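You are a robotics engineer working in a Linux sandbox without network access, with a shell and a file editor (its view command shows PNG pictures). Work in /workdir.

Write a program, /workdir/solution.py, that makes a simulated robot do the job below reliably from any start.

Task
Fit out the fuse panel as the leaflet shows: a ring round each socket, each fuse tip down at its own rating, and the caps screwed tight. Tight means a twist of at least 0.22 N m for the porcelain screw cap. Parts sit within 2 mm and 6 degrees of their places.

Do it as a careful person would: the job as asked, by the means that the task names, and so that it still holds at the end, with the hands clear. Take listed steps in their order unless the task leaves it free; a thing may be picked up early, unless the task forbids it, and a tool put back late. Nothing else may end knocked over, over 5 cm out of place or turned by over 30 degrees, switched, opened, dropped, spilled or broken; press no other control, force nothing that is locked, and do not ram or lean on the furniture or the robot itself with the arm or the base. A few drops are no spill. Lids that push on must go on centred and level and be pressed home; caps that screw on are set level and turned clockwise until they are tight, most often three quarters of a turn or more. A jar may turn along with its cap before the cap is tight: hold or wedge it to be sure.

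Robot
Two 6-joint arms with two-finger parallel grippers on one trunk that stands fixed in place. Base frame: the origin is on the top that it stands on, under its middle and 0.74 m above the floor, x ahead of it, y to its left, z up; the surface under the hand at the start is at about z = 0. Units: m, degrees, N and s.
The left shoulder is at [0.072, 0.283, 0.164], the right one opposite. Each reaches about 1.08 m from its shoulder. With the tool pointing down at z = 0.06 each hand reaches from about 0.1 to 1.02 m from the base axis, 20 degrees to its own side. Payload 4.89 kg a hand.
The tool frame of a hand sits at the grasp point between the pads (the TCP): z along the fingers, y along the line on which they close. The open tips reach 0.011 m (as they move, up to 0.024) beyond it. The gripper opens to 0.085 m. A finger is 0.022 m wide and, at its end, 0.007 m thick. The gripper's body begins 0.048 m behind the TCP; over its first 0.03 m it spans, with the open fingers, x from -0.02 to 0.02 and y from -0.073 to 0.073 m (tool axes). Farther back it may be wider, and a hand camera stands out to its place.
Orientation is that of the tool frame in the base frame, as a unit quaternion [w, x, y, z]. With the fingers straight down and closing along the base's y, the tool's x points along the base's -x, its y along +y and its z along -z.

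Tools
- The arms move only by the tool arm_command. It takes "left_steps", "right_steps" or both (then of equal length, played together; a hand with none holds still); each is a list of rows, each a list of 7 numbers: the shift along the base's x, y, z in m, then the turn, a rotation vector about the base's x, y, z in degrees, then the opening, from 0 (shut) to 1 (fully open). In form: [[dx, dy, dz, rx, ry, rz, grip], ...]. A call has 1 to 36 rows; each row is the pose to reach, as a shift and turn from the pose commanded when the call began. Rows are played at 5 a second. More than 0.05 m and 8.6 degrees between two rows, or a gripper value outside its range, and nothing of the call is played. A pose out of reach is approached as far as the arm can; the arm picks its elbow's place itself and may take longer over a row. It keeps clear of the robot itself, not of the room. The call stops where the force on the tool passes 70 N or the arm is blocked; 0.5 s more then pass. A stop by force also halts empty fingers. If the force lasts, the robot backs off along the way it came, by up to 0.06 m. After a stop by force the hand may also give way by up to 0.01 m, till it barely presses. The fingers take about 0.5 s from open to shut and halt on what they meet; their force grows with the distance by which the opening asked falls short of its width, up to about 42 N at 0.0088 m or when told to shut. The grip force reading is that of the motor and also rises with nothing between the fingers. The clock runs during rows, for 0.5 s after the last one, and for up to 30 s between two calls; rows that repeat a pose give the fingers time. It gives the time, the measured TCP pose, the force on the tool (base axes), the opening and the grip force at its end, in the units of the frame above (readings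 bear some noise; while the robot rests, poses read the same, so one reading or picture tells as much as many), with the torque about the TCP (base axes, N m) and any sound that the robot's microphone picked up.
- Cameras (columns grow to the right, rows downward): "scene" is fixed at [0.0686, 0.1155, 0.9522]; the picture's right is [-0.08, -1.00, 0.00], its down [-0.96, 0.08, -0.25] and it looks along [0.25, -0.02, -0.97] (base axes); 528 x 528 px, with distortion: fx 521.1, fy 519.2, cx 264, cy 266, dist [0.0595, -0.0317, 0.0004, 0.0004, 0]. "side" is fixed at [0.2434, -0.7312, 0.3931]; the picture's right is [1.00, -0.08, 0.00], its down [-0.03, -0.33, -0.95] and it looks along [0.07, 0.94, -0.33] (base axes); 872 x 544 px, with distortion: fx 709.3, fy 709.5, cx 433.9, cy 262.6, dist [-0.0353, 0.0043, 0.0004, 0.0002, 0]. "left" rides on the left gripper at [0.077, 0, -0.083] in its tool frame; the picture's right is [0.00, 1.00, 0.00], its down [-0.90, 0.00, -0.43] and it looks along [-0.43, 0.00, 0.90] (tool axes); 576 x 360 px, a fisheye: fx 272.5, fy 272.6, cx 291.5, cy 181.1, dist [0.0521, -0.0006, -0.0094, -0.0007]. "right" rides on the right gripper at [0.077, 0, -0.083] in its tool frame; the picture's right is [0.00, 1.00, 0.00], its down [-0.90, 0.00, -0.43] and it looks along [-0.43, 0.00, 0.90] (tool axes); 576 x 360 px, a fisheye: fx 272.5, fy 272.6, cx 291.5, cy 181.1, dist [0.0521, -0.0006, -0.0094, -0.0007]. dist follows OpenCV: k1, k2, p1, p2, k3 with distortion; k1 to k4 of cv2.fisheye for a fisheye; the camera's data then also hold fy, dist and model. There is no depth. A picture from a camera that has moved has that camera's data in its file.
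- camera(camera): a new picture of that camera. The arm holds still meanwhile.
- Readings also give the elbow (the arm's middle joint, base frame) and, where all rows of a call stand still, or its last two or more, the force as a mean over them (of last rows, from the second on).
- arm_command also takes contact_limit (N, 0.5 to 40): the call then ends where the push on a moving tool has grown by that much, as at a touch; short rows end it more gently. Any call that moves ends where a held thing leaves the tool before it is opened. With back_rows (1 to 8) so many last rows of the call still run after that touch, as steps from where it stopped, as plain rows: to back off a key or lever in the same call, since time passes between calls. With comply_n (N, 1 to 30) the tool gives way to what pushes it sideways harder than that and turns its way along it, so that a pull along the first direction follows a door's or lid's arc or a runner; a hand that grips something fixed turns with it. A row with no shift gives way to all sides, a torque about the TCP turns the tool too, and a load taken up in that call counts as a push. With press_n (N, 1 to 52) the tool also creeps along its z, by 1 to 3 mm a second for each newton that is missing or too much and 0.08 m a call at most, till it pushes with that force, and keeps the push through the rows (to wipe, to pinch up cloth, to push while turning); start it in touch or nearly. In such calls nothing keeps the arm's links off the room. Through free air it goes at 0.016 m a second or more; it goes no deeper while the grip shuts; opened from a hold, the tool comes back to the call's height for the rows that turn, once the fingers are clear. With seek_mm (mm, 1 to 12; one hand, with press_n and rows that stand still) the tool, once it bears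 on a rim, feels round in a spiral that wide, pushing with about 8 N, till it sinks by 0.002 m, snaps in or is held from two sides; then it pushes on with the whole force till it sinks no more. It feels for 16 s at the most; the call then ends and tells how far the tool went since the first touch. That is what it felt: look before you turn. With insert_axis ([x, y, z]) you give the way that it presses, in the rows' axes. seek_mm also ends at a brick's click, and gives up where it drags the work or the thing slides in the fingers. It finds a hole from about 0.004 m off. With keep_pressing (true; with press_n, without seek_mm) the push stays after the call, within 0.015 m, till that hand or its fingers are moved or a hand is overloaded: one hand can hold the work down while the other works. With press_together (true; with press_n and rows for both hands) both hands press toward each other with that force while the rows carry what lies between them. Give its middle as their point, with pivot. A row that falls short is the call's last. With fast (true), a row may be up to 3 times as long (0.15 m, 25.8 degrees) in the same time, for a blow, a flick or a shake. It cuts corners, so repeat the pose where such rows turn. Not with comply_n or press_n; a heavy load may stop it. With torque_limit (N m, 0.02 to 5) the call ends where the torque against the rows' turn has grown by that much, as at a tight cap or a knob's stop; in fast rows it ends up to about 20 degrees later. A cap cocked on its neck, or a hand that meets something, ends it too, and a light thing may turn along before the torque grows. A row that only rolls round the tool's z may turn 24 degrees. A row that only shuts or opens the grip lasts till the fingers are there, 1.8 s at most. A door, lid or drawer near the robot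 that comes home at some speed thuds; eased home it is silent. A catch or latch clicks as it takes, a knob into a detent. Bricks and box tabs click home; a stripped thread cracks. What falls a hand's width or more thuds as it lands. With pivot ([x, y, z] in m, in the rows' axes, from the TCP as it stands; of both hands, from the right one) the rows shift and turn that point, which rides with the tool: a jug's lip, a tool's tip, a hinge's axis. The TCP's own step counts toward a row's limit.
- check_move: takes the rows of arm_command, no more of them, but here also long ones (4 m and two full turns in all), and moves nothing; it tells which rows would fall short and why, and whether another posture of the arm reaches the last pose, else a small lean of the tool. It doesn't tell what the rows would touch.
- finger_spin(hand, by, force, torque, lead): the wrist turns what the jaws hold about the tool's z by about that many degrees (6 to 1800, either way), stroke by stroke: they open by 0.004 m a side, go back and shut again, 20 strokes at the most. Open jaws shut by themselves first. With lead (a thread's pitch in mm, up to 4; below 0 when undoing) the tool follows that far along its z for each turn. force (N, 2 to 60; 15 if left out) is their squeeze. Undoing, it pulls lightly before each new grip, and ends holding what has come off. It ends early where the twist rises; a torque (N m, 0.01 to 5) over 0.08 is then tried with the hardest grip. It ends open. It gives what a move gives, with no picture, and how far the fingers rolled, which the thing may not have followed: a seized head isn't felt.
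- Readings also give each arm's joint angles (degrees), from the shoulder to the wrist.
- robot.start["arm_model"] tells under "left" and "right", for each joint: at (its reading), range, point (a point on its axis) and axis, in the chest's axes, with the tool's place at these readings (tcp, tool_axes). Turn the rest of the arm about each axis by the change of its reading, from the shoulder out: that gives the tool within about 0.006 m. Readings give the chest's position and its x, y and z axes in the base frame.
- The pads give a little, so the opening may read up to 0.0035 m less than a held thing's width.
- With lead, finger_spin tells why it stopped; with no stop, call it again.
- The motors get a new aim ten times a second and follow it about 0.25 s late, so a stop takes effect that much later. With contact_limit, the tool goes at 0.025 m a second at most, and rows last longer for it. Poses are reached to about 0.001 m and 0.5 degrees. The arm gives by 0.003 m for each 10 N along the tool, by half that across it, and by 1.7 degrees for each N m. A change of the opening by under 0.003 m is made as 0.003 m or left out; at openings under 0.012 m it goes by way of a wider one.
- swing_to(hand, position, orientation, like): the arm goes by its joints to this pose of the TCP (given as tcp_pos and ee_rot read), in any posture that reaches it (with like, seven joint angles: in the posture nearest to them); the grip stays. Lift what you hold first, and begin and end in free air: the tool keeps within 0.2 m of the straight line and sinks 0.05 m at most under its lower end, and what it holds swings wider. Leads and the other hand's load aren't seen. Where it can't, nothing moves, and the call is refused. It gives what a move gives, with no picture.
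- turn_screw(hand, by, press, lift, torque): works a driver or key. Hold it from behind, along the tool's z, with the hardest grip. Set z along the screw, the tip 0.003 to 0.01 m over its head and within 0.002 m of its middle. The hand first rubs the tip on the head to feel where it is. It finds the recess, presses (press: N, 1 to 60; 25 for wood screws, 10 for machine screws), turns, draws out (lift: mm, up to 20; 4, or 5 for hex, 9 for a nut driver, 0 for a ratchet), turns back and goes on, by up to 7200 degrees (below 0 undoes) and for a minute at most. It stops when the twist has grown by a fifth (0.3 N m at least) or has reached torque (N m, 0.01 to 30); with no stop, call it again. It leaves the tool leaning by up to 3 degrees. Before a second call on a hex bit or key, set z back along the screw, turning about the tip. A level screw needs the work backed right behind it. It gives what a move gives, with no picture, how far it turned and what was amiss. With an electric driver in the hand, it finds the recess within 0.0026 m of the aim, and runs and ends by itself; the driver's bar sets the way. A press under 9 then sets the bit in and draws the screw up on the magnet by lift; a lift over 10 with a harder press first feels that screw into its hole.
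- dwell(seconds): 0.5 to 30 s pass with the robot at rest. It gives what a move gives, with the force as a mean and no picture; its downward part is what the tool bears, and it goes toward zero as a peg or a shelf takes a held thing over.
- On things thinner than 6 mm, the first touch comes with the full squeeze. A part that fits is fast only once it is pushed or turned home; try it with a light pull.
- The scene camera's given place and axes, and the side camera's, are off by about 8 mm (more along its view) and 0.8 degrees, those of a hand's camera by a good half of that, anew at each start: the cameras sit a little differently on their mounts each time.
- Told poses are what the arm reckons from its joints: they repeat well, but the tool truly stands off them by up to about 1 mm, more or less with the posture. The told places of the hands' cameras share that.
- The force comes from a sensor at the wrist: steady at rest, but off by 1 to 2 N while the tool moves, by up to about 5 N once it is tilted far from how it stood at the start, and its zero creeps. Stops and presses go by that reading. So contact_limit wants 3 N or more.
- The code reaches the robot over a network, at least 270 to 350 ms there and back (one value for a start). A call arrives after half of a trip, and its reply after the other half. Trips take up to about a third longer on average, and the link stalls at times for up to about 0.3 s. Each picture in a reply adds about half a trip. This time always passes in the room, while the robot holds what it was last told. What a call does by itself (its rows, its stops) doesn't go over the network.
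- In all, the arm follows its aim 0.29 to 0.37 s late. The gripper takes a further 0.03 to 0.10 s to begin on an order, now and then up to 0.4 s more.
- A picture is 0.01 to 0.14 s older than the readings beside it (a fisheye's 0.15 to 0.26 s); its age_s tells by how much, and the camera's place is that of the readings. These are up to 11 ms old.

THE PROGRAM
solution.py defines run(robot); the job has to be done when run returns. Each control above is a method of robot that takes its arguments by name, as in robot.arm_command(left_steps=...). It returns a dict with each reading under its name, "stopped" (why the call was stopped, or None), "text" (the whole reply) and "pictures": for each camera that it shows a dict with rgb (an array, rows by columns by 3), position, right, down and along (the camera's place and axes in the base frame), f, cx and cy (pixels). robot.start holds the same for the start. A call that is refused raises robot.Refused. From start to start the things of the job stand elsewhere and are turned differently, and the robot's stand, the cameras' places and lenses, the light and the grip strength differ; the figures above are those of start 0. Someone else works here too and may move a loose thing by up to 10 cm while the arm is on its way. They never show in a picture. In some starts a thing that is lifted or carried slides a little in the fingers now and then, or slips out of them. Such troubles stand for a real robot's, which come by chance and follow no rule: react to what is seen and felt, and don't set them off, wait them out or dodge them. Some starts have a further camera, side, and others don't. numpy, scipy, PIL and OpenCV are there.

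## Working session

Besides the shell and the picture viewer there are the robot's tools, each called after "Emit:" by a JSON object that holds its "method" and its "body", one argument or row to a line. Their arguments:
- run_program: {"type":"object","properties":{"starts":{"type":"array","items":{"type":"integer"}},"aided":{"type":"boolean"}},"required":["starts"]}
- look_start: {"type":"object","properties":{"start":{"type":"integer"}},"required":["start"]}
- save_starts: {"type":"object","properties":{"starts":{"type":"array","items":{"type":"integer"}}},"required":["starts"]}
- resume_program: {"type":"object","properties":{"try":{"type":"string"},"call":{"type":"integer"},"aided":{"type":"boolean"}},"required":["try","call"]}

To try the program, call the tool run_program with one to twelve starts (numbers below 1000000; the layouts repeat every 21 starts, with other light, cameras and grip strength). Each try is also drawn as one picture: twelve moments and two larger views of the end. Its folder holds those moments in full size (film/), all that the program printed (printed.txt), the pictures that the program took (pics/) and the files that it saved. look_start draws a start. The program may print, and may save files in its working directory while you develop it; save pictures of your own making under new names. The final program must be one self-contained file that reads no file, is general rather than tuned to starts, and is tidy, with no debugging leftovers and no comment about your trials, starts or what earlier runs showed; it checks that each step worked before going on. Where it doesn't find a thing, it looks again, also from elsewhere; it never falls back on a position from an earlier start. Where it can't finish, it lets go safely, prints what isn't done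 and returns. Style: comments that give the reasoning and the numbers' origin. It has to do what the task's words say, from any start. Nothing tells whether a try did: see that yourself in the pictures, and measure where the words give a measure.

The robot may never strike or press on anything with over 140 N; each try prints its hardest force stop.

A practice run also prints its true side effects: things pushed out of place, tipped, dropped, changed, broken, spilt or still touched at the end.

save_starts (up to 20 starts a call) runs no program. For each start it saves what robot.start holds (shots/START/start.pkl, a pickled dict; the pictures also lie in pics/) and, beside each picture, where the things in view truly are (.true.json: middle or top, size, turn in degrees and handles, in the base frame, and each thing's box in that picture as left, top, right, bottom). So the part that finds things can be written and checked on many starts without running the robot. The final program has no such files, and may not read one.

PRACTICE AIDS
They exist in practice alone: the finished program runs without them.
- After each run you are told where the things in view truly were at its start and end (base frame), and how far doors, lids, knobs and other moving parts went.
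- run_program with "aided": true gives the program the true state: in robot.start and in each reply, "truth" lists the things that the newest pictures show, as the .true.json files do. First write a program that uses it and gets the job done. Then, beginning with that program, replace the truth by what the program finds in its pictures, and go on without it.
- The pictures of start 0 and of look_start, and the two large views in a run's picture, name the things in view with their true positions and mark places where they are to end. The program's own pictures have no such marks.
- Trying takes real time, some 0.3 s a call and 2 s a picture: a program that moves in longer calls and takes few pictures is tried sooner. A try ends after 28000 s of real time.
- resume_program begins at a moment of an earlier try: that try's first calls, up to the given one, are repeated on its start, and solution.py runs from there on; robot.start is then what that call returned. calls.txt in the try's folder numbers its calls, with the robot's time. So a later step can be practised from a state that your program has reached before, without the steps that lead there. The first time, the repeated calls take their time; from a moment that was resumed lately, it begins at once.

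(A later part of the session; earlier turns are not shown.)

```bash
cd /workdir && ls dev && wc -l dev/p*.py && cat dev/build.sh && cat dev/p1_vision.py
```

```text
build.sh
cal.pkl
cal.py
cam0.py
collect.py
cons.py
draw.py
ds.py
lib0.py
mkdrop.py
mkheld.py
p1_vision.py
p1b_fallen.py
p2_hand.py
p3_job.py
parts.py
rl.py
see.py
sheet.py
sum.py
t_fall.py
t_vis.py
wrap.py
x_drop.py
  513 dev/p1_vision.py
  128 dev/p1b_fallen.py
  141 dev/p2_hand.py
  404 dev/p3_job.py
   55 dev/parts.py
 1241 total
#!/bin/bash
# build.sh [dev [extra.py]]
cd /workdir; cat dev/p1_vision.py dev/p1b_fallen.py dev/p2_hand.py dev/p3_job.py > solution.py
if [ "$1" = dev ]; then cat dev/wrap.py $2 >> solution.py; fi
python -m py_compile solution.py
"""Fit out the fuse panel in the leaflet's order: three rings, three fuses, three caps.

All finding is done with the hand cameras. One arm works at a time while the other is
folded away: an arm can't reach down close to its own base, so parts are fetched by the
arm of the far side. Lengths are in m. Angles of the hand are in degrees, those inside
the picture fits in radians.
"""
import copy
import functools
from dataclasses import dataclass

import cv2
import numpy as np
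from scipy.ndimage import binary_dilation
from scipy.spatial.transform import Rotation

UP = np.array([0., 0., 1.])
DOWN = np.diag([-1., 1., -1.])  # the tool's axes with the fingers down, closing along y

# The panel as measured in close pictures, in its own frame: x along the row of sockets,
# the labels on the -y side, z from the bench up.
PLATE, PLATE_Z, PLATE_FOOT = np.array([.125, .060]), .009, .0035  # half size, upper and lower edge
SOCKET_X = np.array([-.078, 0., .078])
LABEL, LABEL_Y, LABEL_Z = np.array([.023, .008]), -.0498, .010
BLOCK_Z = .032                     # top of the porcelain block, on which the ring rests
SLEEVE_R, SLEEVE_Z = .0158, .054   # the threaded brass sleeve
TRAY_FLOOR, TRAY_RIM = .004, .011
RATINGS = {'red': '10 A', 'blue': '20 A', 'yellow': '25 A'}  # same colour on label and fuse


@dataclass(frozen=True)
class Kind:
    name: str
    radius: float
    height: float
    opening: float  # 6 to 9 mm of room on either side of the part
    tips: float     # how far the fingertips reach beyond the TCP when they hold it
    depth: float    # how far down the part's side the fingertips go
    seat: float     # height of the part's top once it is set in its socket
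    home: float     # and at the end: a cap comes down three turns of its thread


RING = Kind('ring', .024, .020, .060, .0216, .014, .052, .052)
FUSE = Kind('fuse', .0107, .050, .040, .0245, .018, .066, .066)
CAP = Kind('cap', .0174, .042, .050, .0234, .024, .093, .084)
PITCH = .003


@dataclass(eq=False)
class Part:
    kind: Kind
    top: np.ndarray     # middle of its top face
    colour: str = None  # of a fuse
    by_tray: bool = False


class Trouble(Exception):
    """A step went wrong; it may be worth another try."""


# ------------------------------------------------------------------ pictures

def turn(rotvec):
    return Rotation.from_rotvec(rotvec).as_matrix()


def apart(a, b):
    return float(np.hypot(a[0] - b[0], a[1] - b[1]))


def picture_axes(picture):
    u, _, v = np.linalg.svd(np.array([picture[k] for k in ('right', 'down', 'along')], float).T)
    return u @ v


class View:
    """A hand camera's picture and the pose that it was taken from.

    The camera's place is worked out from the TCP, so that it is rigid with the fingers;
    its told place wanders by a millimetre against them with the arm's posture. `nominal`
    is the camera's told pose in the tool frame, `mount` the shift and turn from that.
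    """

    def __init__(self, picture, tcp, gap, nominal, mount):
        self.rgb = cv2.GaussianBlur(picture['rgb'].astype(np.float32), (0, 0), .6)
        self.f = np.array([picture['f'], picture.get('fy', picture['f'])])
        self.c = np.array([picture['cx'], picture['cy']])
        self.bend = [*picture['dist'][3::-1], 1]
        self.tcp, self.gap = tcp, gap
        self.told_axes = picture_axes(picture)
        self.tool = self.told_axes @ nominal[1].T
        self.told_place = tcp + self.tool @ nominal[0]
        self.set_mount(mount)

    def set_mount(self, mount):
        self.mount = np.array(mount)
        self.place = self.told_place + self.told_axes @ mount[:3]
        self.axes = self.told_axes @ turn(mount[3:])

    def in_hand(self):
        """The same view in the hand's frame: from the TCP, with z up when the fingers point down."""
        view, frame = copy.copy(self), self.tool @ DOWN
        view.told_place, view.told_axes = (self.told_place - self.tcp) @ frame, frame.T @ self.told_axes
        view.tcp, view.tool = np.zeros(3), DOWN
        view.set_mount(self.mount)
        return view

    def project(self, points):
        q = (points - self.place) @ self.axes
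        r = np.hypot(q[..., 0], q[..., 1]) + 1e-12
        angle = np.arctan2(r, q[..., 2])
        bent = angle * np.polyval(self.bend, np.minimum(angle, 1.3) ** 2)
        return q[..., :2] * (bent / r)[..., None] * self.f + self.c

    def sees(self, points):
        """Which points lie within the fisheye's circle and aren't hidden by the gripper."""
        uv = self.project(points)
        seen = (uv > 3).all(-1) & (uv < np.array(self.rgb.shape[1::-1]) - 4).all(-1)
        seen &= np.linalg.norm((uv - self.c) / self.f, axis=-1) < 1.08
        eye = (self.place - self.tcp) @ self.tool
        ray = (points - self.place) @ self.tool
        for face in (.013, -.013):  # the fingers' front and back; they thicken toward the body
            share = (face - eye[0]) / np.minimum(ray[..., 0], -1e-9)
            hit = eye + ray * share[..., None]
            out, z = np.abs(hit[..., 1]) - self.gap / 2, hit[..., 2]
            finger = (z < .027) & (out > -.002) & (out < .012 + 1.2 * np.maximum(0, .005 - z))
            seen &= ~((share < 1) & (finger | (z < -.035)))
        return seen

    def slant(self, points):
        """Degrees between the line of sight and the vertical."""
        ray = points - self.place
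        return np.degrees(np.arctan2(np.hypot(ray[..., 0], ray[..., 1]), -ray[..., 2]))

    def colours(self, points):
        """The colours at those of the points that are in sight."""
        return sample(self.rgb, self.project(points)[None])[0][self.sees(points)]

    def from_above(self, z, step):
        """The picture redrawn on the level plane at z: colours, where they count, and the points."""
        height = self.place[2] - z
        middle = self.place + .3 * height * self.axes[:, 2]
        span = np.arange(-1.3 * height, 1.3 * height, step)
        x, y = np.meshgrid(middle[0] + span, middle[1] + span)
        points = np.stack([x, y, np.full_like(x, z)], -1)
        return sample(self.rgb, self.project(points)), self.sees(points), points


def sample(image, uv):
    uv = uv.astype(np.float32)
    return cv2.remap(image, uv[..., 0], uv[..., 1], cv2.INTER_LINEAR, borderMode=cv2.BORDER_REPLICATE)


def chroma(rgb):
    """Under 0.2 on porcelain, steel and the plate, 0.3 to 0.8 on wood, trays, brass and labels."""
    return (rgb.max(-1) - rgb.min(-1)) / (rgb.max(-1) + 12)


def paleness(rgb):
    """High only where it is bright and colourless; a logarithm, so exposure drops out of differences."""
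    return .3 * np.log(np.maximum(2 * rgb.min(-1) - rgb.max(-1), 0) + 40)


def is_blue(rgb):
    return (rgb[..., 2] > 1.25 * rgb[..., 0]) & (rgb[..., 2] > rgb[..., 1])


def colour_name(colours):
    """Red, blue or yellow, going by the more vivid half of the colours (the rest may be lettering)."""
    if len(colours) == 0:
        return None
    r, g, b = np.median(colours[np.argsort(-chroma(colours))[:len(colours) // 2 + 1]], 0)
    return 'blue' if b > max(r, g) else 'red' if g - b < .35 * (r - b) else 'yellow'


# ------------------------------------------------------------------ fitting outlines

def circle(r, z, n=48, middle=(0, 0)):
    """Points of an edge, and their outward directions."""
    a = np.arange(n) * 2 * np.pi / n
    out = np.stack([np.cos(a), np.sin(a), np.zeros(n)], -1)
    return out * r + [*middle, z], out


def arc(r, z, side, width=.45):
    """The piece of a circle on the camera's side of the hand (side 1) or on the far one (-1)."""
    points, out = circle(r, z, 64)
    keep = -side * out[:, 0] > width
    return points[keep], out[keep]


def box(half, z, step, middle=(0, 0)):
    points, outs = [], []
    for axis in (0, 1):
        along = np.linspace(-1, 1, int(2 * half[1 - axis] / step)) * (half[1 - axis] - step * .7)
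        for side in (-1, 1):
            out = np.zeros((len(along), 3))
            out[:, axis] = side
            points.append(out * half[axis] + [*middle, z] + np.outer(along, np.eye(3)[1 - axis]))
            outs.append(out)
    return np.vstack(points), np.vstack(outs)


def hole(edge):
    return edge[0], -edge[1]


def silhouette(edge, foot, eye):
    """Where an upright wall faces the eye, its outline is its foot and not its top."""
    points, out = edge[0].copy(), edge[1]
    points[((eye - points) * out).sum(1) > 0, 2] = foot
    return points, out


def outline(*edges):
    """Rows of point, outward direction, sign of the step in the picture going out, and group."""
    return np.vstack([np.column_stack([*edge, np.tile([sign, group], (len(edge[0]), 1))])
                      for edge, sign, group in edges])


def panel_outline(eye, sleeves):
    edges = [(silhouette(box(PLATE, PLATE_Z, .006), PLATE_FOOT, eye), 1, 0)]
    for x in SOCKET_X:
        edges.append((box(LABEL, LABEL_Z, .003, (x, LABEL_Y)), -1, 1))
        if sleeves:
            edges.append((silhouette(circle(SLEEVE_R, SLEEVE_Z, 32, (x, 0)), BLOCK_Z, eye), -1, 2))
    rows = outline(*edges)
    # Leave out what the sockets hide: each is a stack of boxes (height, half sizes).
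    points, hidden = rows[:, :3], np.zeros(len(rows), bool)
    for z, hx, hy in ((.018, .014, .041), (.020, .026, .026), (.032, .026, .026), (.053, .023, .023)):
        q = points + (eye - points) * ((z - points[:, 2]) / (eye[2] - points[:, 2]))[:, None]
        hidden |= (np.abs(q[:, :1] - SOCKET_X).min(1) < hx) & (np.abs(q[:, 1]) < hy)
    return rows[~hidden | (rows[:, 7] == 2)]


# Edges of each part, from the middle of its top, as measured in close pictures: the ring's
# top face, the fuse's coloured disc, the cap's brass bezel round its window.
TOP_EDGES = {
    RING: outline((circle(.0240, -.0008), -1, 0), (hole(circle(.0163, -.0002)), -1, 0)),
    FUSE: outline((circle(.0053, 0, 32), -1, 0)),
    CAP: outline((hole(circle(.0086, 0, 32)), -1, 0)),
}
# In the hand, lower edges show how a part leans: the ring's silhouette, the fuse's band.
HELD_EDGES = {
    RING: outline((arc(.0240, -.018, 1), 0, 0), (hole(arc(.0165, -.0005, 1)), 0, 0),
                  (hole(arc(.0165, -.0182, -1, .75)), 0, 0), (arc(.0233, -.0006, -1), 0, 0)),
    FUSE: outline((circle(.0053, 0, 32), -1, 0), (hole(arc(.0106, -.0069, 1)), -1, 0),
                  (arc(.0106, -.0240, 1), -1, 0)),
    CAP: outline((circle(.0068, -.0011, 32), 0, 0), (arc(.0156, -.0004, 1), 0, 0),
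                 (arc(.0156, -.0004, -1), 0, 0), (arc(.0165, -.0288, 1, .6), 0, 0)),
}


def find_edges(channel, uv, normal, sign, reach):
    """For each point: how many pixels along its normal the steepest step lies, and whether there is one."""
    steps = np.arange(-reach - 1, reach + 1.01, .25)
    line = uv[:, None] + normal[:, None] * steps[:, None]
    along = (normal[:, ::-1] * [1, -1])[:, None]
    profile = sum(sample(channel, line + k * along) for k in (-1, 0, 1)) / 3
    slope = profile[:, 8:] - profile[:, :-8]
    # A picture with all three colours stands for edges that may step either way.
    slope = 2 * np.linalg.norm(slope, axis=2) if slope.ndim == 3 else slope * sign[:, None]
    best, peak = slope.argmax(1), slope.max(1)
    near = np.abs(np.arange(slope.shape[1]) - best[:, None]) <= 5
    weight = np.maximum(slope - .7 * peak[:, None], 0) * near + 1e-12
    found = (peak > .03) & (best > 0) & (best < slope.shape[1] - 1)
    return (weight * steps[4:-4]).sum(1) / weight.sum(1), found


def align(views, channels, edges, pose, leeway, reaches, mount_leeway=(0,) * 6):
    """Lay an outline onto the edges in the pictures by robust least squares.

    `edges(eye)` gives the outline for an eye in the thing's frame. `pose` (place and rotation
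    vector) and the camera's mount move within their leeway. Blur makes bright or vivid things
    look larger, so each group of edges may also swell by about 0.7 px. The search narrows
    through `reaches` (px). Returns the pose and the share of the outline that sits on an edge:
    that of the edges facing x or of those facing y, whichever is less, as both have to fit.
    """
    start = np.concatenate([pose, views[0].mount, np.zeros(3)])
    leeway = np.concatenate([leeway, mount_leeway, np.full(3, .7)])
    free = np.flatnonzero(leeway)
    x = start.copy()

    def pixels(x, view, points):
        view.set_mount(x[6:12])
        return view.project(points @ turn(x[3:6]).T + x[:3])

    share = 0.
    for reach in reaches:
        rates, misses, facing, total = [], [], [], np.zeros(2)
        for view, channel in zip(views, channels):
            view.set_mount(x[6:12])
            rows = edges((view.place - x[:3]) @ turn(x[3:6]))
            rows = rows[view.sees(rows[:, :3] @ turn(x[3:6]).T + x[:3])]
            if len(rows) < 12:
                continue
            points, out, group = rows[:, :3], rows[:, 3:6], 12 + rows[:, 7].astype(int)
            uv = pixels(x, view, points)
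            normal = (pixels(x, view, points + 1e-4 * np.cross(UP, out)) - uv)[:, ::-1] * [1, -1]
            normal *= np.sign(((pixels(x, view, points + 1e-4 * out) - uv) * normal).sum(1))[:, None]
            normal /= np.linalg.norm(normal, axis=1, keepdims=True) + 1e-12
            miss, found = find_edges(channel, uv + normal * x[group, None], normal, rows[:, 6], reach)
            rate = np.zeros((len(rows), len(x)))
            rate[np.arange(len(rows)), group] = 1
            for k in free[free < 12]:
                rate[:, k] = ((pixels(x + 1e-5 * np.eye(len(x))[k], view, points) - uv) * normal).sum(1) / 1e-5
            rates.append(rate[found][:, free])
            misses.append(miss[found])
            facing.append(out[found, :2] ** 2)
            total += (out[:, :2] ** 2).sum(0)
        if total.min() < 2:
            share = 0.
            break
        rate, miss, step = np.vstack(rates), np.concatenate(misses), np.zeros(len(free))
        for scale in np.geomspace(reach, max(.4, reach / 6), 6):
            weight = 1 / (1 + ((rate @ step - miss) / scale) ** 2) ** 2
            step = np.linalg.solve(rate.T @ (rate * weight[:, None]) + np.diag(leeway[free] ** -2.),
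                                   rate.T @ (weight * miss) - (x - start)[free] / leeway[free] ** 2)
        x[free] += step
        share = (np.vstack(facing)[np.abs(rate @ step - miss) < .7].sum(0) / total).min()
    for view in views:
        view.set_mount(x[6:12])
    return x[:6], share


# ------------------------------------------------------------------ the panel

class Panel:
    def __init__(self, pose):
        self.pose = pose
        self.yaw = np.degrees(pose[5])

    def point(self, local):
        return np.asarray(local) @ turn(self.pose[3:]).T + self.pose[:3]

    def socket(self, index, z=0.):
        return self.point([SOCKET_X[index], 0, z])

    def label(self, index, views, vivid=0.):
        """A label's colour; None unless a quarter of it, between the lettering, is that vivid."""
        spots = self.point(box(LABEL * .7, LABEL_Z, .002, (SOCKET_X[index], LABEL_Y))[0])
        colours = np.vstack([view.colours(spots) for view in views])
        return colour_name(colours) if len(colours) > 10 and np.percentile(chroma(colours), 75) > vivid else None

    def hides(self, view, point):
        """Whether the line of sight to a point runs through a socket or what stands in it."""
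        return any(apart(point + (view.place - point) * (z - point[2]) / (view.place[2] - point[2]),
                         self.socket(i)) < .022
                   for i in range(3) for z in (SLEEVE_Z, FUSE.seat, CAP.home, CAP.seat))

    def channel(self, view):
        """Chroma with the plate's own grey as white point, which takes out the colour cast."""
        grey = view.colours(self.point(box(PLATE - [.009, .007], PLATE_Z, .005)[0]))
        grey = np.median(grey[np.argsort(chroma(grey))[:len(grey) // 2]], 0) + 1 if len(grey) > 10 else np.ones(3)
        return chroma(view.rgb * (grey.mean() / grey).astype(np.float32))

    def fitted(self, views, reaches, sleeves=False, mount_leeway=(0,) * 6):
        """The panel as the views show it, starting from this one, or None."""
        pose, share = align(views, [self.channel(view) for view in views],
                            lambda eye: panel_outline(eye, sleeves), self.pose,
                            [.02, .02, 0, 0, 0, .1], reaches, mount_leeway)
        return Panel(pose) if share > .42 else None  # a true fit has 0.5 to 0.9


def spot_panel(view):
    """Rough place of the panel: a grey border with colour all round it and three labels in it."""
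    step = .0025
    rgb, seen, points = view.from_above(PLATE_Z, step)
    vivid = ((np.clip(cv2.GaussianBlur(chroma(rgb), (0, 0), .7), .1, .45) - .28) * seen).astype(np.float32)
    x, y = np.meshgrid(*[np.arange(-60, 61) * step] * 2)
    best, pose = .1, None  # a panel in full view scores about 0.23
    for yaw in np.radians(np.arange(0, 360, 3)):
        u, v = x * np.cos(yaw) + y * np.sin(yaw), y * np.cos(yaw) - x * np.sin(yaw)
        beyond = np.maximum(np.abs(u) - PLATE[0], np.abs(v) - PLATE[1])
        label = (np.abs(u[..., None] - SOCKET_X).min(-1) < LABEL[0]) & (np.abs(v - LABEL_Y) < LABEL[1])
        border, bench = (-.02 < beyond) & (beyond < 0) & ~label, (0 < beyond) & (beyond < .012)
        pattern = .4 * label / label.sum() + .6 * bench / bench.sum() - border / border.sum()
        score = cv2.filter2D(vivid, -1, pattern.astype(np.float32), borderType=cv2.BORDER_CONSTANT)
        at = np.unravel_index(score.argmax(), score.shape)
        if score[at] > best:
            best, pose = score[at], np.array([*points[at][:2], 0, 0, 0, yaw])
    return None if pose is None else Panel(pose)


# ------------------------------------------------------------------ the parts

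def likeness(kind, rgb, step):
    """How much each spot of a picture from above looks like the middle of such a part's top."""
    def around(image, r):
        return np.stack([cv2.warpAffine(image, np.float32([[1, 0, dx], [0, 1, dy]]), image.shape[::-1],
                                        borderMode=cv2.BORDER_REPLICATE)
                         for dx, dy, _ in circle(r / step, 0, 12)[0]])

    def all_round(contrast, count):  # the weakest of the twelve directions count
        return np.sort(contrast, 0)[:count].mean(0)

    if kind is FUSE:  # a coloured disc in a steel rim
        vivid = chroma(rgb)
        return all_round(around(vivid, .0025) - around(vivid, .008), 4)
    pale = paleness(rgb)
    if kind is RING:  # a pale band, with less pale inside and outside
        top = around(pale, .020)
        return 2 * np.minimum(all_round(top - around(pale, .0135), 6), all_round(top - around(pale, .0275), 6))
    top, window = around(pale, .012), np.minimum(around(pale, .004), around(pale, .0078))
    return 1.5 * np.minimum(all_round(top - window, 4), 2 * all_round(top - around(pale, .021), 6))


def fit_top(view, kind, top, reaches=(4, 2.5, 2), height_leeway=0):
    """The middle of an upright part's top near the given one, or None."""
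    channel = chroma(view.rgb) if kind is FUSE else paleness(view.rgb)
    pose, share = align([view], [channel], lambda eye: TOP_EDGES[kind], [*top, 0, 0, 0],
                        [.005, .005, height_leeway, 0, 0, 0], reaches)
    return pose[:3] if share > (.5 if kind is RING else .7) else None


def face_colours(view, top, r):
    return view.colours(top + np.vstack([circle(r, 0, 12)[0], circle(r / 2, 0, 6)[0]]))


def examine(view, kind, top):
    """The part at a likely spot, or None if it is something else, such as a drawing in the leaflet."""
    floor = [top[0], top[1], 0]
    close = view.colours(circle(kind.radius + .008, TRAY_FLOOR)[0] + floor)
    wide = view.colours(circle(.043, TRAY_FLOOR)[0] + floor)
    if len(close) < 16 or np.mean(chroma(close) > .2) < .45:
        return None  # neither bench nor tray round it
    on_tray = is_blue(close).sum() > .6 * (chroma(close) > .2).sum()
    if kind is FUSE and not on_tray:
        return None  # a fuse stands only in a collar of its tray
    z = kind.height + TRAY_FLOOR * on_tray
    top = fit_top(view, kind, top + (view.place - top) * (z - top[2]) / (view.place[2] - top[2]))
    face = () if top is None else face_colours(view, top, .003)
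    if len(face) == 0:
        return None
    vivid = np.median(chroma(face)) > .35
    if (kind is FUSE and not vivid) or (kind is CAP and vivid):
        return None
    return Part(kind, top, colour_name(face) if kind is FUSE else None, on_tray or is_blue(wide).sum() > 1)


def find_parts(view, panel):
    """The loose parts that stand upright in a view."""
    step, parts = .0015, []
    for kind in (RING, FUSE, CAP):
        rgb, seen, points = view.from_above(kind.height + TRAY_FLOOR, step)
        score = likeness(kind, rgb, step) * (seen & (view.slant(points) < 50))
        # True parts score 0.3 to 0.5, by the factors in likeness().
        for top in points[(score > .18) & (score == cv2.dilate(score, np.ones((15, 15))))]:
            part = None if panel.hides(view, top) else examine(view, kind, top)
            if part and all(apart(part.top, other.top) > .015 for other in parts):
                parts.append(part)
    return parts


def find_held(view, kind, grasp):
    """Where a held part is: its top (x, y, z) in the hand's frame and its lean about y; or None.

    Depth and lean are measured to about 1 mm and 2 degrees, the place across the line of
    sight to 0.3 mm. So what was measured at the grasp stands unless the picture is clearly
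    against it. If the part isn't near there, all ways that it can slide on the pads are tried.
    """
    view, rows = view.in_hand(), HELD_EDGES[kind]
    channel = chroma(view.rgb) if kind is FUSE else .3 * np.log(view.rgb + 20)

    def fit(guess):
        pose, share = align([view], [channel], lambda eye: rows, [*guess[:3], 0, np.radians(guess[3]), 0],
                            [.003, .0005, .003, 0, .1, 0], (3, 2, 2))
        return share, np.array([pose[0], 0, pose[2], np.degrees(pose[4])])

    def unmoved(pose):
        sight = (grasp[:3] - view.place) / np.linalg.norm(grasp[:3] - view.place)
        shift = pose[:3] - grasp[:3]
        return (np.linalg.norm(np.cross(shift, sight)) < .001 and abs(shift @ sight) < .003
                and abs(pose[3] - grasp[3]) < (5 if kind is CAP else 3))

    share, pose = fit(grasp)
    if share > .55 and unmoved(pose):
        return grasp
    shifts = np.array([[x, 0, z] for x in np.arange(-.015, .0151, .0006) for z in np.arange(-.014, .0081, .002)])
    guesses = []
    for lean in grasp[3] + np.arange(-36, 37, 3):
        tilt = turn([0, np.radians(lean), 0]).T
        outer, inner = (sample(channel, view.project((rows[:, :3] + k * rows[:, 3:6]) @ tilt + grasp[:3]
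                                                     + shifts[:, None])) for k in (.0005, -.0005))
        step = (outer - inner) * rows[:, 6] if kind is FUSE else 2 * np.linalg.norm(outer - inner, axis=2)
        score = np.minimum(step, .15).mean(1)
        guesses.append((score.max(), [*(grasp[:3] + shifts[score.argmax()]), lean]))
    fits = [(share, pose)] + [fit(guess) for _, guess in sorted(guesses, reverse=True)[:5]]
    share, pose = max(fits, key=lambda f: f[0])
    if share < .5:
        return None
    return grasp if unmoved(pose) else pose


def ring_is_seated(view, socket):
    """A seated ring hides the sleeve's near wall, yet leaves the brass inside it in sight."""
    out = circle(1, 0, 36)[0]
    near = out[out @ (view.place - socket) > .65 * apart(view.place, socket)]
    wall, inside, top = (view.colours(socket + spots + z * UP) for spots, z in
                         ((near * .0155, .040), (near * -.0135, .049), (out * .0205, RING.seat)))
    return (min(len(wall), len(inside), len(top)) > 3 and np.median(chroma(wall)) < .33
            and np.median(chroma(inside)) > .38 and np.mean(chroma(top) < .33) > .8)


def is_seated(view, kind, top, colour=None):
    """Whether a fuse's or cap's top is at the given place.

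    The camera looks at it from about 35 degrees, so one that sits too high shows off centre too.
    """
    seen = fit_top(view, kind, top, (6, 3, 2))
    if seen is None or apart(seen, top) > .002:
        return False
    return colour is None or colour_name(face_colours(view, seen, .003)) == colour
```

```bash
cd /workdir && cat dev/p1b_fallen.py dev/p2_hand.py
```

```text
# ------------------------------------------------------------------ parts that have fallen

# Each part as a turned body: depths below its top, and its radius there.
PROFILES = {
    RING: ([0, .02], [.024, .024]),
    FUSE: ([0, .002, .003, .037, .042, .05], [.007, .007, .0107, .0107, .006, .006]),
    CAP: ([0, .002, .029, .0291, .042], [.0156, .0174, .0174, .0138, .0138]),
}


@functools.cache
def surface(kind):
    """What a grid of rays meets of a part, for an eye 0, 5, ... 180 degrees off its axis.

    Gives points from the part's middle (x toward the eye, z along the axis) and the stuff there:
    0 nothing that tells, 1 porcelain, 2 the fuse's colour or the cap's brass, 3 steel, 4 the
    background just beside the part.
    """
    step = kind.radius / 5
    grid = np.stack(np.meshgrid(np.arange(-.03, .0301, step), (np.arange(12) - 5.5) * step,
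                                np.arange(.03, -.03, -.001), indexing='ij'), -1)
    points, stuffs = [], []
    for angle in np.radians(np.arange(0, 181, 5)):
        rays = grid @ turn([0, angle, 0]).T
        r, depth = np.hypot(rays[..., 0], rays[..., 1]), kind.height / 2 - rays[..., 2]
        stuff = np.ones(r.shape, int)
        if kind is FUSE:
            stuff[(depth < .002) | (depth > .042)] = 3
            stuff[((.007 < depth) & (depth < .024)) | ((depth < .002) & (r < .0053))] = 2
        if kind is CAP:
            stuff[(depth > .029) & (r < .0138)] = 2
            stuff[(depth < .002) & (r < .0086)] = 0
        solid = (r < np.interp(depth, *PROFILES[kind], left=0, right=0)) & (r > .0163 * (kind is RING))
        hit = solid.any(2)
        first = (*np.indices(hit.shape), np.where(hit, solid.argmax(2), 30))
        points.append(rays[first].reshape(-1, 3))
        stuffs.append(np.where(hit, stuff[first], 4 * binary_dilation(hit)).ravel())
    return np.array(points), np.array(stuffs)


def evidence(view, colour):
    """For each pixel and each stuff of surface(): from -1 to 1, how much it looks like that."""
    def ramp(value, middle, width):
        return np.clip((value - middle) / width, -1, 1)

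    r, g, b = np.moveaxis(view.rgb, -1, 0)
    pale = paleness(view.rgb)
    pale = ramp(pale - cv2.medianBlur((pale * 100).astype(np.uint8), 101) / np.float32(100), .08, .08)
    pale = cv2.morphologyEx(pale, cv2.MORPH_OPEN, np.ones((3, 3)))  # blue blurs into wood as a pale line
    redness = ramp((r - g) / (r + 12), .45, .1)  # wood has up to 0.3
    hue = {'red': redness, 'blue': ramp((b - r) / (b + 12), .15, .15)}.get(
        colour, np.minimum(ramp((g - b) / (g + 12), .5, .12), -redness))
    hue = cv2.morphologyEx(hue, cv2.MORPH_CLOSE, np.ones((5, 5)))  # over the lettering
    maps = 0 * r, pale, hue, ramp(chroma(view.rgb), .22, -.1) / 2, -(pale + 1) / 2
    return [cv2.GaussianBlur(image, (0, 0), 1) for image in maps]


class Finder:
    """Looks for a part in any pose by holding its model against the pictures.

    A pose is the part's middle and its axis, from foot to top.
    """

    def __init__(self, kind, colour, views):
        self.kind, self.views = kind, views
        self.maps = [np.vstack(evidence(view, colour)) for view in views]
        self.random = np.random.default_rng(0)

    def agreement(self, middles, axes):
        """For each pose, the evidence summed over the rays, and its mean on the part's worse half."""
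        points, stuffs = surface(self.kind)
        sums, counts = np.zeros((2, 5, len(middles)))
        for view, maps in zip(self.views, self.maps):
            sight = view.place - middles
            sight /= np.linalg.norm(sight, axis=1, keepdims=True)
            side = np.cross(axes, sight)
            side /= np.linalg.norm(side, axis=1, keepdims=True) + 1e-12
            row = np.rint(np.degrees(np.arccos(np.clip((axes * sight).sum(1), -1, 1))) / 5).astype(int)
            uv = view.project(middles[:, None] + points[row] @ np.stack([np.cross(side, axes), side, axes], 1))
            height = len(view.rgb)
            uv[..., 1] = uv[..., 1].clip(0, height - 1) + height * stuffs[row]
            values = sample(maps, uv)
            for stuff in range(1, 5):
                sums[stuff] += (values * (stuffs[row] == stuff)).sum(1)
                counts[stuff] += (stuffs[row] == stuff).sum(1)
        means = np.where(counts > 10 * len(self.views), sums / np.maximum(counts, 1), 1)
        return sums.sum(0), means[1:3].min(0) + means[4]

    def rest_height(self, axes):
        """How high the middle is over the lowest point."""
        depth, radius = np.array(PROFILES[self.kind])
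        return (np.outer(axes[:, 2], depth - self.kind.height / 2)
                + np.outer(np.hypot(axes[:, 0], axes[:, 1]), radius)).max(1)

    def settle(self, point, spread, rounds):
        """The best pose near a point, by drawing poses ever closer round the best ones so far.

        Returns its middle, its axis and its quality.
        """
        count = 600
        poses = np.hstack([point + self.random.normal(0, spread, (count, 3)), self.random.normal(0, 1, (count, 3))])
        for k in range(rounds):
            poses[:, 3:] /= np.linalg.norm(poses[:, 3:], axis=1, keepdims=True)
            # It rests on the bench, a tray, the plate or a collar; one picture can't tell which.
            rest = self.rest_height(poses[:, 3:])
            poses[:, 2] = poses[:, 2].clip(rest, rest + (.02 if len(self.views) > 1 else TRAY_FLOOR))
            score, quality = self.agreement(poses[:, :3], poses[:, 3:])
            order = np.argsort(-score)[:max(3, 24 - 3 * k)]
            best = poses[order]
            scatter = np.repeat([spread * .6, .35], 3) * .72 ** k
            poses = np.vstack([best, best[np.arange(200) % len(best)] + self.random.normal(0, scatter, (200, 6))])
        return best[0, :3], best[0, 3:], quality[order[0]]

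    def spots(self):
        """Likely places in the first picture: porcelain, next to the part's own colour, on a darker ground."""
        view, step = self.views[0], .002
        _, seen, points = view.from_above(.016, step)
        pale, hue = (sample(image, view.project(points)).clip(0) * seen
                     for image in np.split(self.maps[0], 5)[1:3])
        size = self.kind.radius / step
        blur = lambda image, scale: cv2.GaussianBlur(image, (0, 0), scale * size)
        score = (blur(pale, .7) - blur(pale, 1.8)).clip(0)
        if self.kind is not RING:
            score = np.sqrt(score * blur(hue, .7 + (self.kind is FUSE) * .5))
        peaks = (score > .06) & (score == cv2.dilate(score, np.ones((15, 15)))) & (view.slant(points) < 50)
        return points[peaks][np.argsort(-score[peaks])]


# ------------------------------------------------------------------ an arm

FULL_OPENING = .085
# Joint angles that lead from a ready pose over the bench to one high up beside the robot.
FOLDING = ([-5, -15, 0, 90, 75, 90, 0], [-60, -10, 0, 65, 55, 90, 0],
           [-100, -5, 0, 50, 45, 90, 0], [-145, 0, 0, 45, 45, 90, 0])


def hand_frame(yaw, pitch):
    return Rotation.from_euler('ZY', [yaw, pitch], degrees=True).as_matrix()


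def plain(values):
    return np.asarray(values, float).tolist()


class Hand:
    """One arm. A pose is x, y, z, yaw, pitch; yaw runs on past 180 as the wrist does."""

    def __init__(self, robot, side):
        self.robot, self.side = robot, side
        self.sign = 1 if side == 'left' else -1
        self.model, self.chest = robot.start['arm_model'][side], np.array(robot.start['chest position'])
        self.base = np.array(self.model['point'][0]) + self.chest  # on the first joint's axis
        self.posture = 'start'  # later 'folded' or 'ready'
        self.nominal = self.mount = None
        self.read(robot.start)
        self.opening = min(self.gap, FULL_OPENING)

    def read(self, reply, aim=None):
        """Take over a reply's readings.

        Rows count from the commanded pose, which is hit only to about half a millimetre each
        time. So that pose is tracked here and only eased toward the readings; a stop resets it.
        """
        get = lambda name: reply[f'{self.side}_{name}']
        w, x, y, z = get('ee_rot')
        self.pos, self.tool = np.array(get('tcp_pos')), Rotation.from_quat([x, y, z, w]).as_matrix()
        self.force, self.moment, self.gap = np.array(get('ft_force')), np.array(get('moment')), get('finger_gap')
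        self.stopped, self.text = reply['stopped'], reply['text']
        if aim is None or self.stopped or np.linalg.norm(aim[0] - self.pos) > .002:
            aim = self.pos, self.tool
        self.aim = aim[0] + .3 * (self.pos - aim[0])
        self.aim_tool = turn(.3 * Rotation.from_matrix(self.tool @ aim[1].T).as_rotvec()) @ aim[1]
        frame, joints = self.aim_tool @ DOWN, get('joint angles')
        rough = self.sign * (joints[6] - joints[0])
        self.yaw = rough + (np.degrees(np.arctan2(-frame[0, 1], frame[1, 1])) - rough + 180) % 360 - 180
        self.pitch = np.degrees(np.arctan2(-frame[2, 0], frame[2, 2]))

    def here(self, z=None):
        return np.array([*self.aim[:2], self.aim[2] if z is None else z, self.yaw, self.pitch])

    def heading(self, point):
        """The yaw at which the wrist is in the middle of its range; it stands 0.134 off the arm's plane."""
        dx, dy = point[0] - self.base[0], point[1] - self.base[1]
        return np.degrees(np.arctan2(dy, dx) + self.sign * np.arcsin(.134 / max(.134, np.hypot(dx, dy))))

    def path(self, poses, step, angle):
        path, a = [], self.here()
        for b in np.array(poses, float):
            count = int(max(1, np.ceil(np.linalg.norm((b - a)[:3]) / step),
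                            np.ceil(np.linalg.norm((b - a)[3:]) / angle)))
            path += [a + (b - a) * k / count for k in range(1, count + 1)]
            a = b
        return path

    def rows(self, path):
        rows, before = [], np.zeros(3)
        for pose in path:
            rotvec = Rotation.from_matrix(hand_frame(*pose[3:]) @ DOWN @ self.aim_tool.T).as_rotvec(degrees=True)
            if np.linalg.norm(rotvec) > 90:  # of the two ways round, keep to the one begun
                rotvec = min(rotvec, rotvec * (1 - 360 / np.linalg.norm(rotvec)),
                             key=lambda v: np.linalg.norm(v - before))
            rows.append([*(pose[:3] - self.aim), *rotvec, self.opening / FULL_OPENING])
            before = rotvec
        return rows

    def play(self, rows, **options):
        aim = self.aim + rows[-1][:3], turn(np.radians(rows[-1][3:6])) @ self.aim_tool
        reply = self.robot.arm_command(**{self.side + '_steps': plain(rows)}, **options)
        self.read(reply, None if 'press_n' in options else aim)

    def reaches(self, *poses):
        rows = self.rows(self.path(poses, .3, 60))
        return 'every row' in self.robot.check_move(**{self.side + '_steps': plain(rows)})['text']

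    def go(self, *poses, opening=None):
        """Move through free air, in rows a little under the allowed 0.05 m and 8.6 degrees."""
        self.opening = self.opening if opening is None else opening
        path = self.path(poses, .04, 7.5)
        path.append(path[-1])  # a still row, so that the arm has settled for the next picture
        for k in range(0, len(path), 36):
            self.play(self.rows(path[k:k + 36]))
            if self.stopped:
                raise Trouble(f'the {self.side} arm was stopped: {self.stopped}')
        if np.linalg.norm(self.pos - path[-1][:3]) > .004:
            raise Trouble(f'the {self.side} arm fell short of its aim')

    def feel(self, pose, force=4):
        """Move gently until a touch; the force reading wanders by 2 N on the move."""
        self.play(self.rows(self.path([pose], .005, 3))[:36], contact_limit=force)

    def jaws(self, opening):
        self.opening = opening
        self.play([[0] * 6 + [opening / FULL_OPENING]])

    def holds(self, kind):
        return self.opening == 0 and -.005 < self.gap - 2 * kind.radius < .003

    def swing(self, joints):
        """Go to these joint angles; the arm's model gives the tool's pose there."""
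        place, tool = np.array(self.model['tcp']), np.array(self.model['tool_axes']).T
        for k in reversed(range(len(joints))):
            rotation = turn(np.array(self.model['axis'][k]) * np.radians(joints[k] - self.model['at'][k]))
            place = self.model['point'][k] + rotation @ (place - self.model['point'][k])
            tool = rotation @ tool
        x, y, z, w = Rotation.from_matrix(tool).as_quat()
        self.read(self.robot.swing_to(hand=self.side, position=plain(place + self.chest),
                                      orientation=plain([w, x, y, z]), like=plain(joints)))
        if self.stopped:
            raise Trouble(f'the {self.side} arm was stopped: {self.stopped}')

    def fold(self):
        if self.posture != 'folded':
            self.go(self.here(max(self.aim[2], .3)))
            for joints in FOLDING:
                self.swing(joints)
            self.posture = 'folded'

    def unfold(self):
        for joints in {'start': FOLDING[:1], 'folded': FOLDING[-2::-1], 'ready': ()}[self.posture]:
            self.swing(joints)
        self.posture = 'ready'

    def look(self):
        picture = self.robot.camera(camera=self.side)['pictures'][self.side]
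        if self.nominal is None:
            self.nominal = (picture['position'] - self.pos) @ self.tool, self.tool.T @ picture_axes(picture)
        return View(picture, self.pos, self.gap, self.nominal, np.zeros(6) if self.mount is None else self.mount)
```

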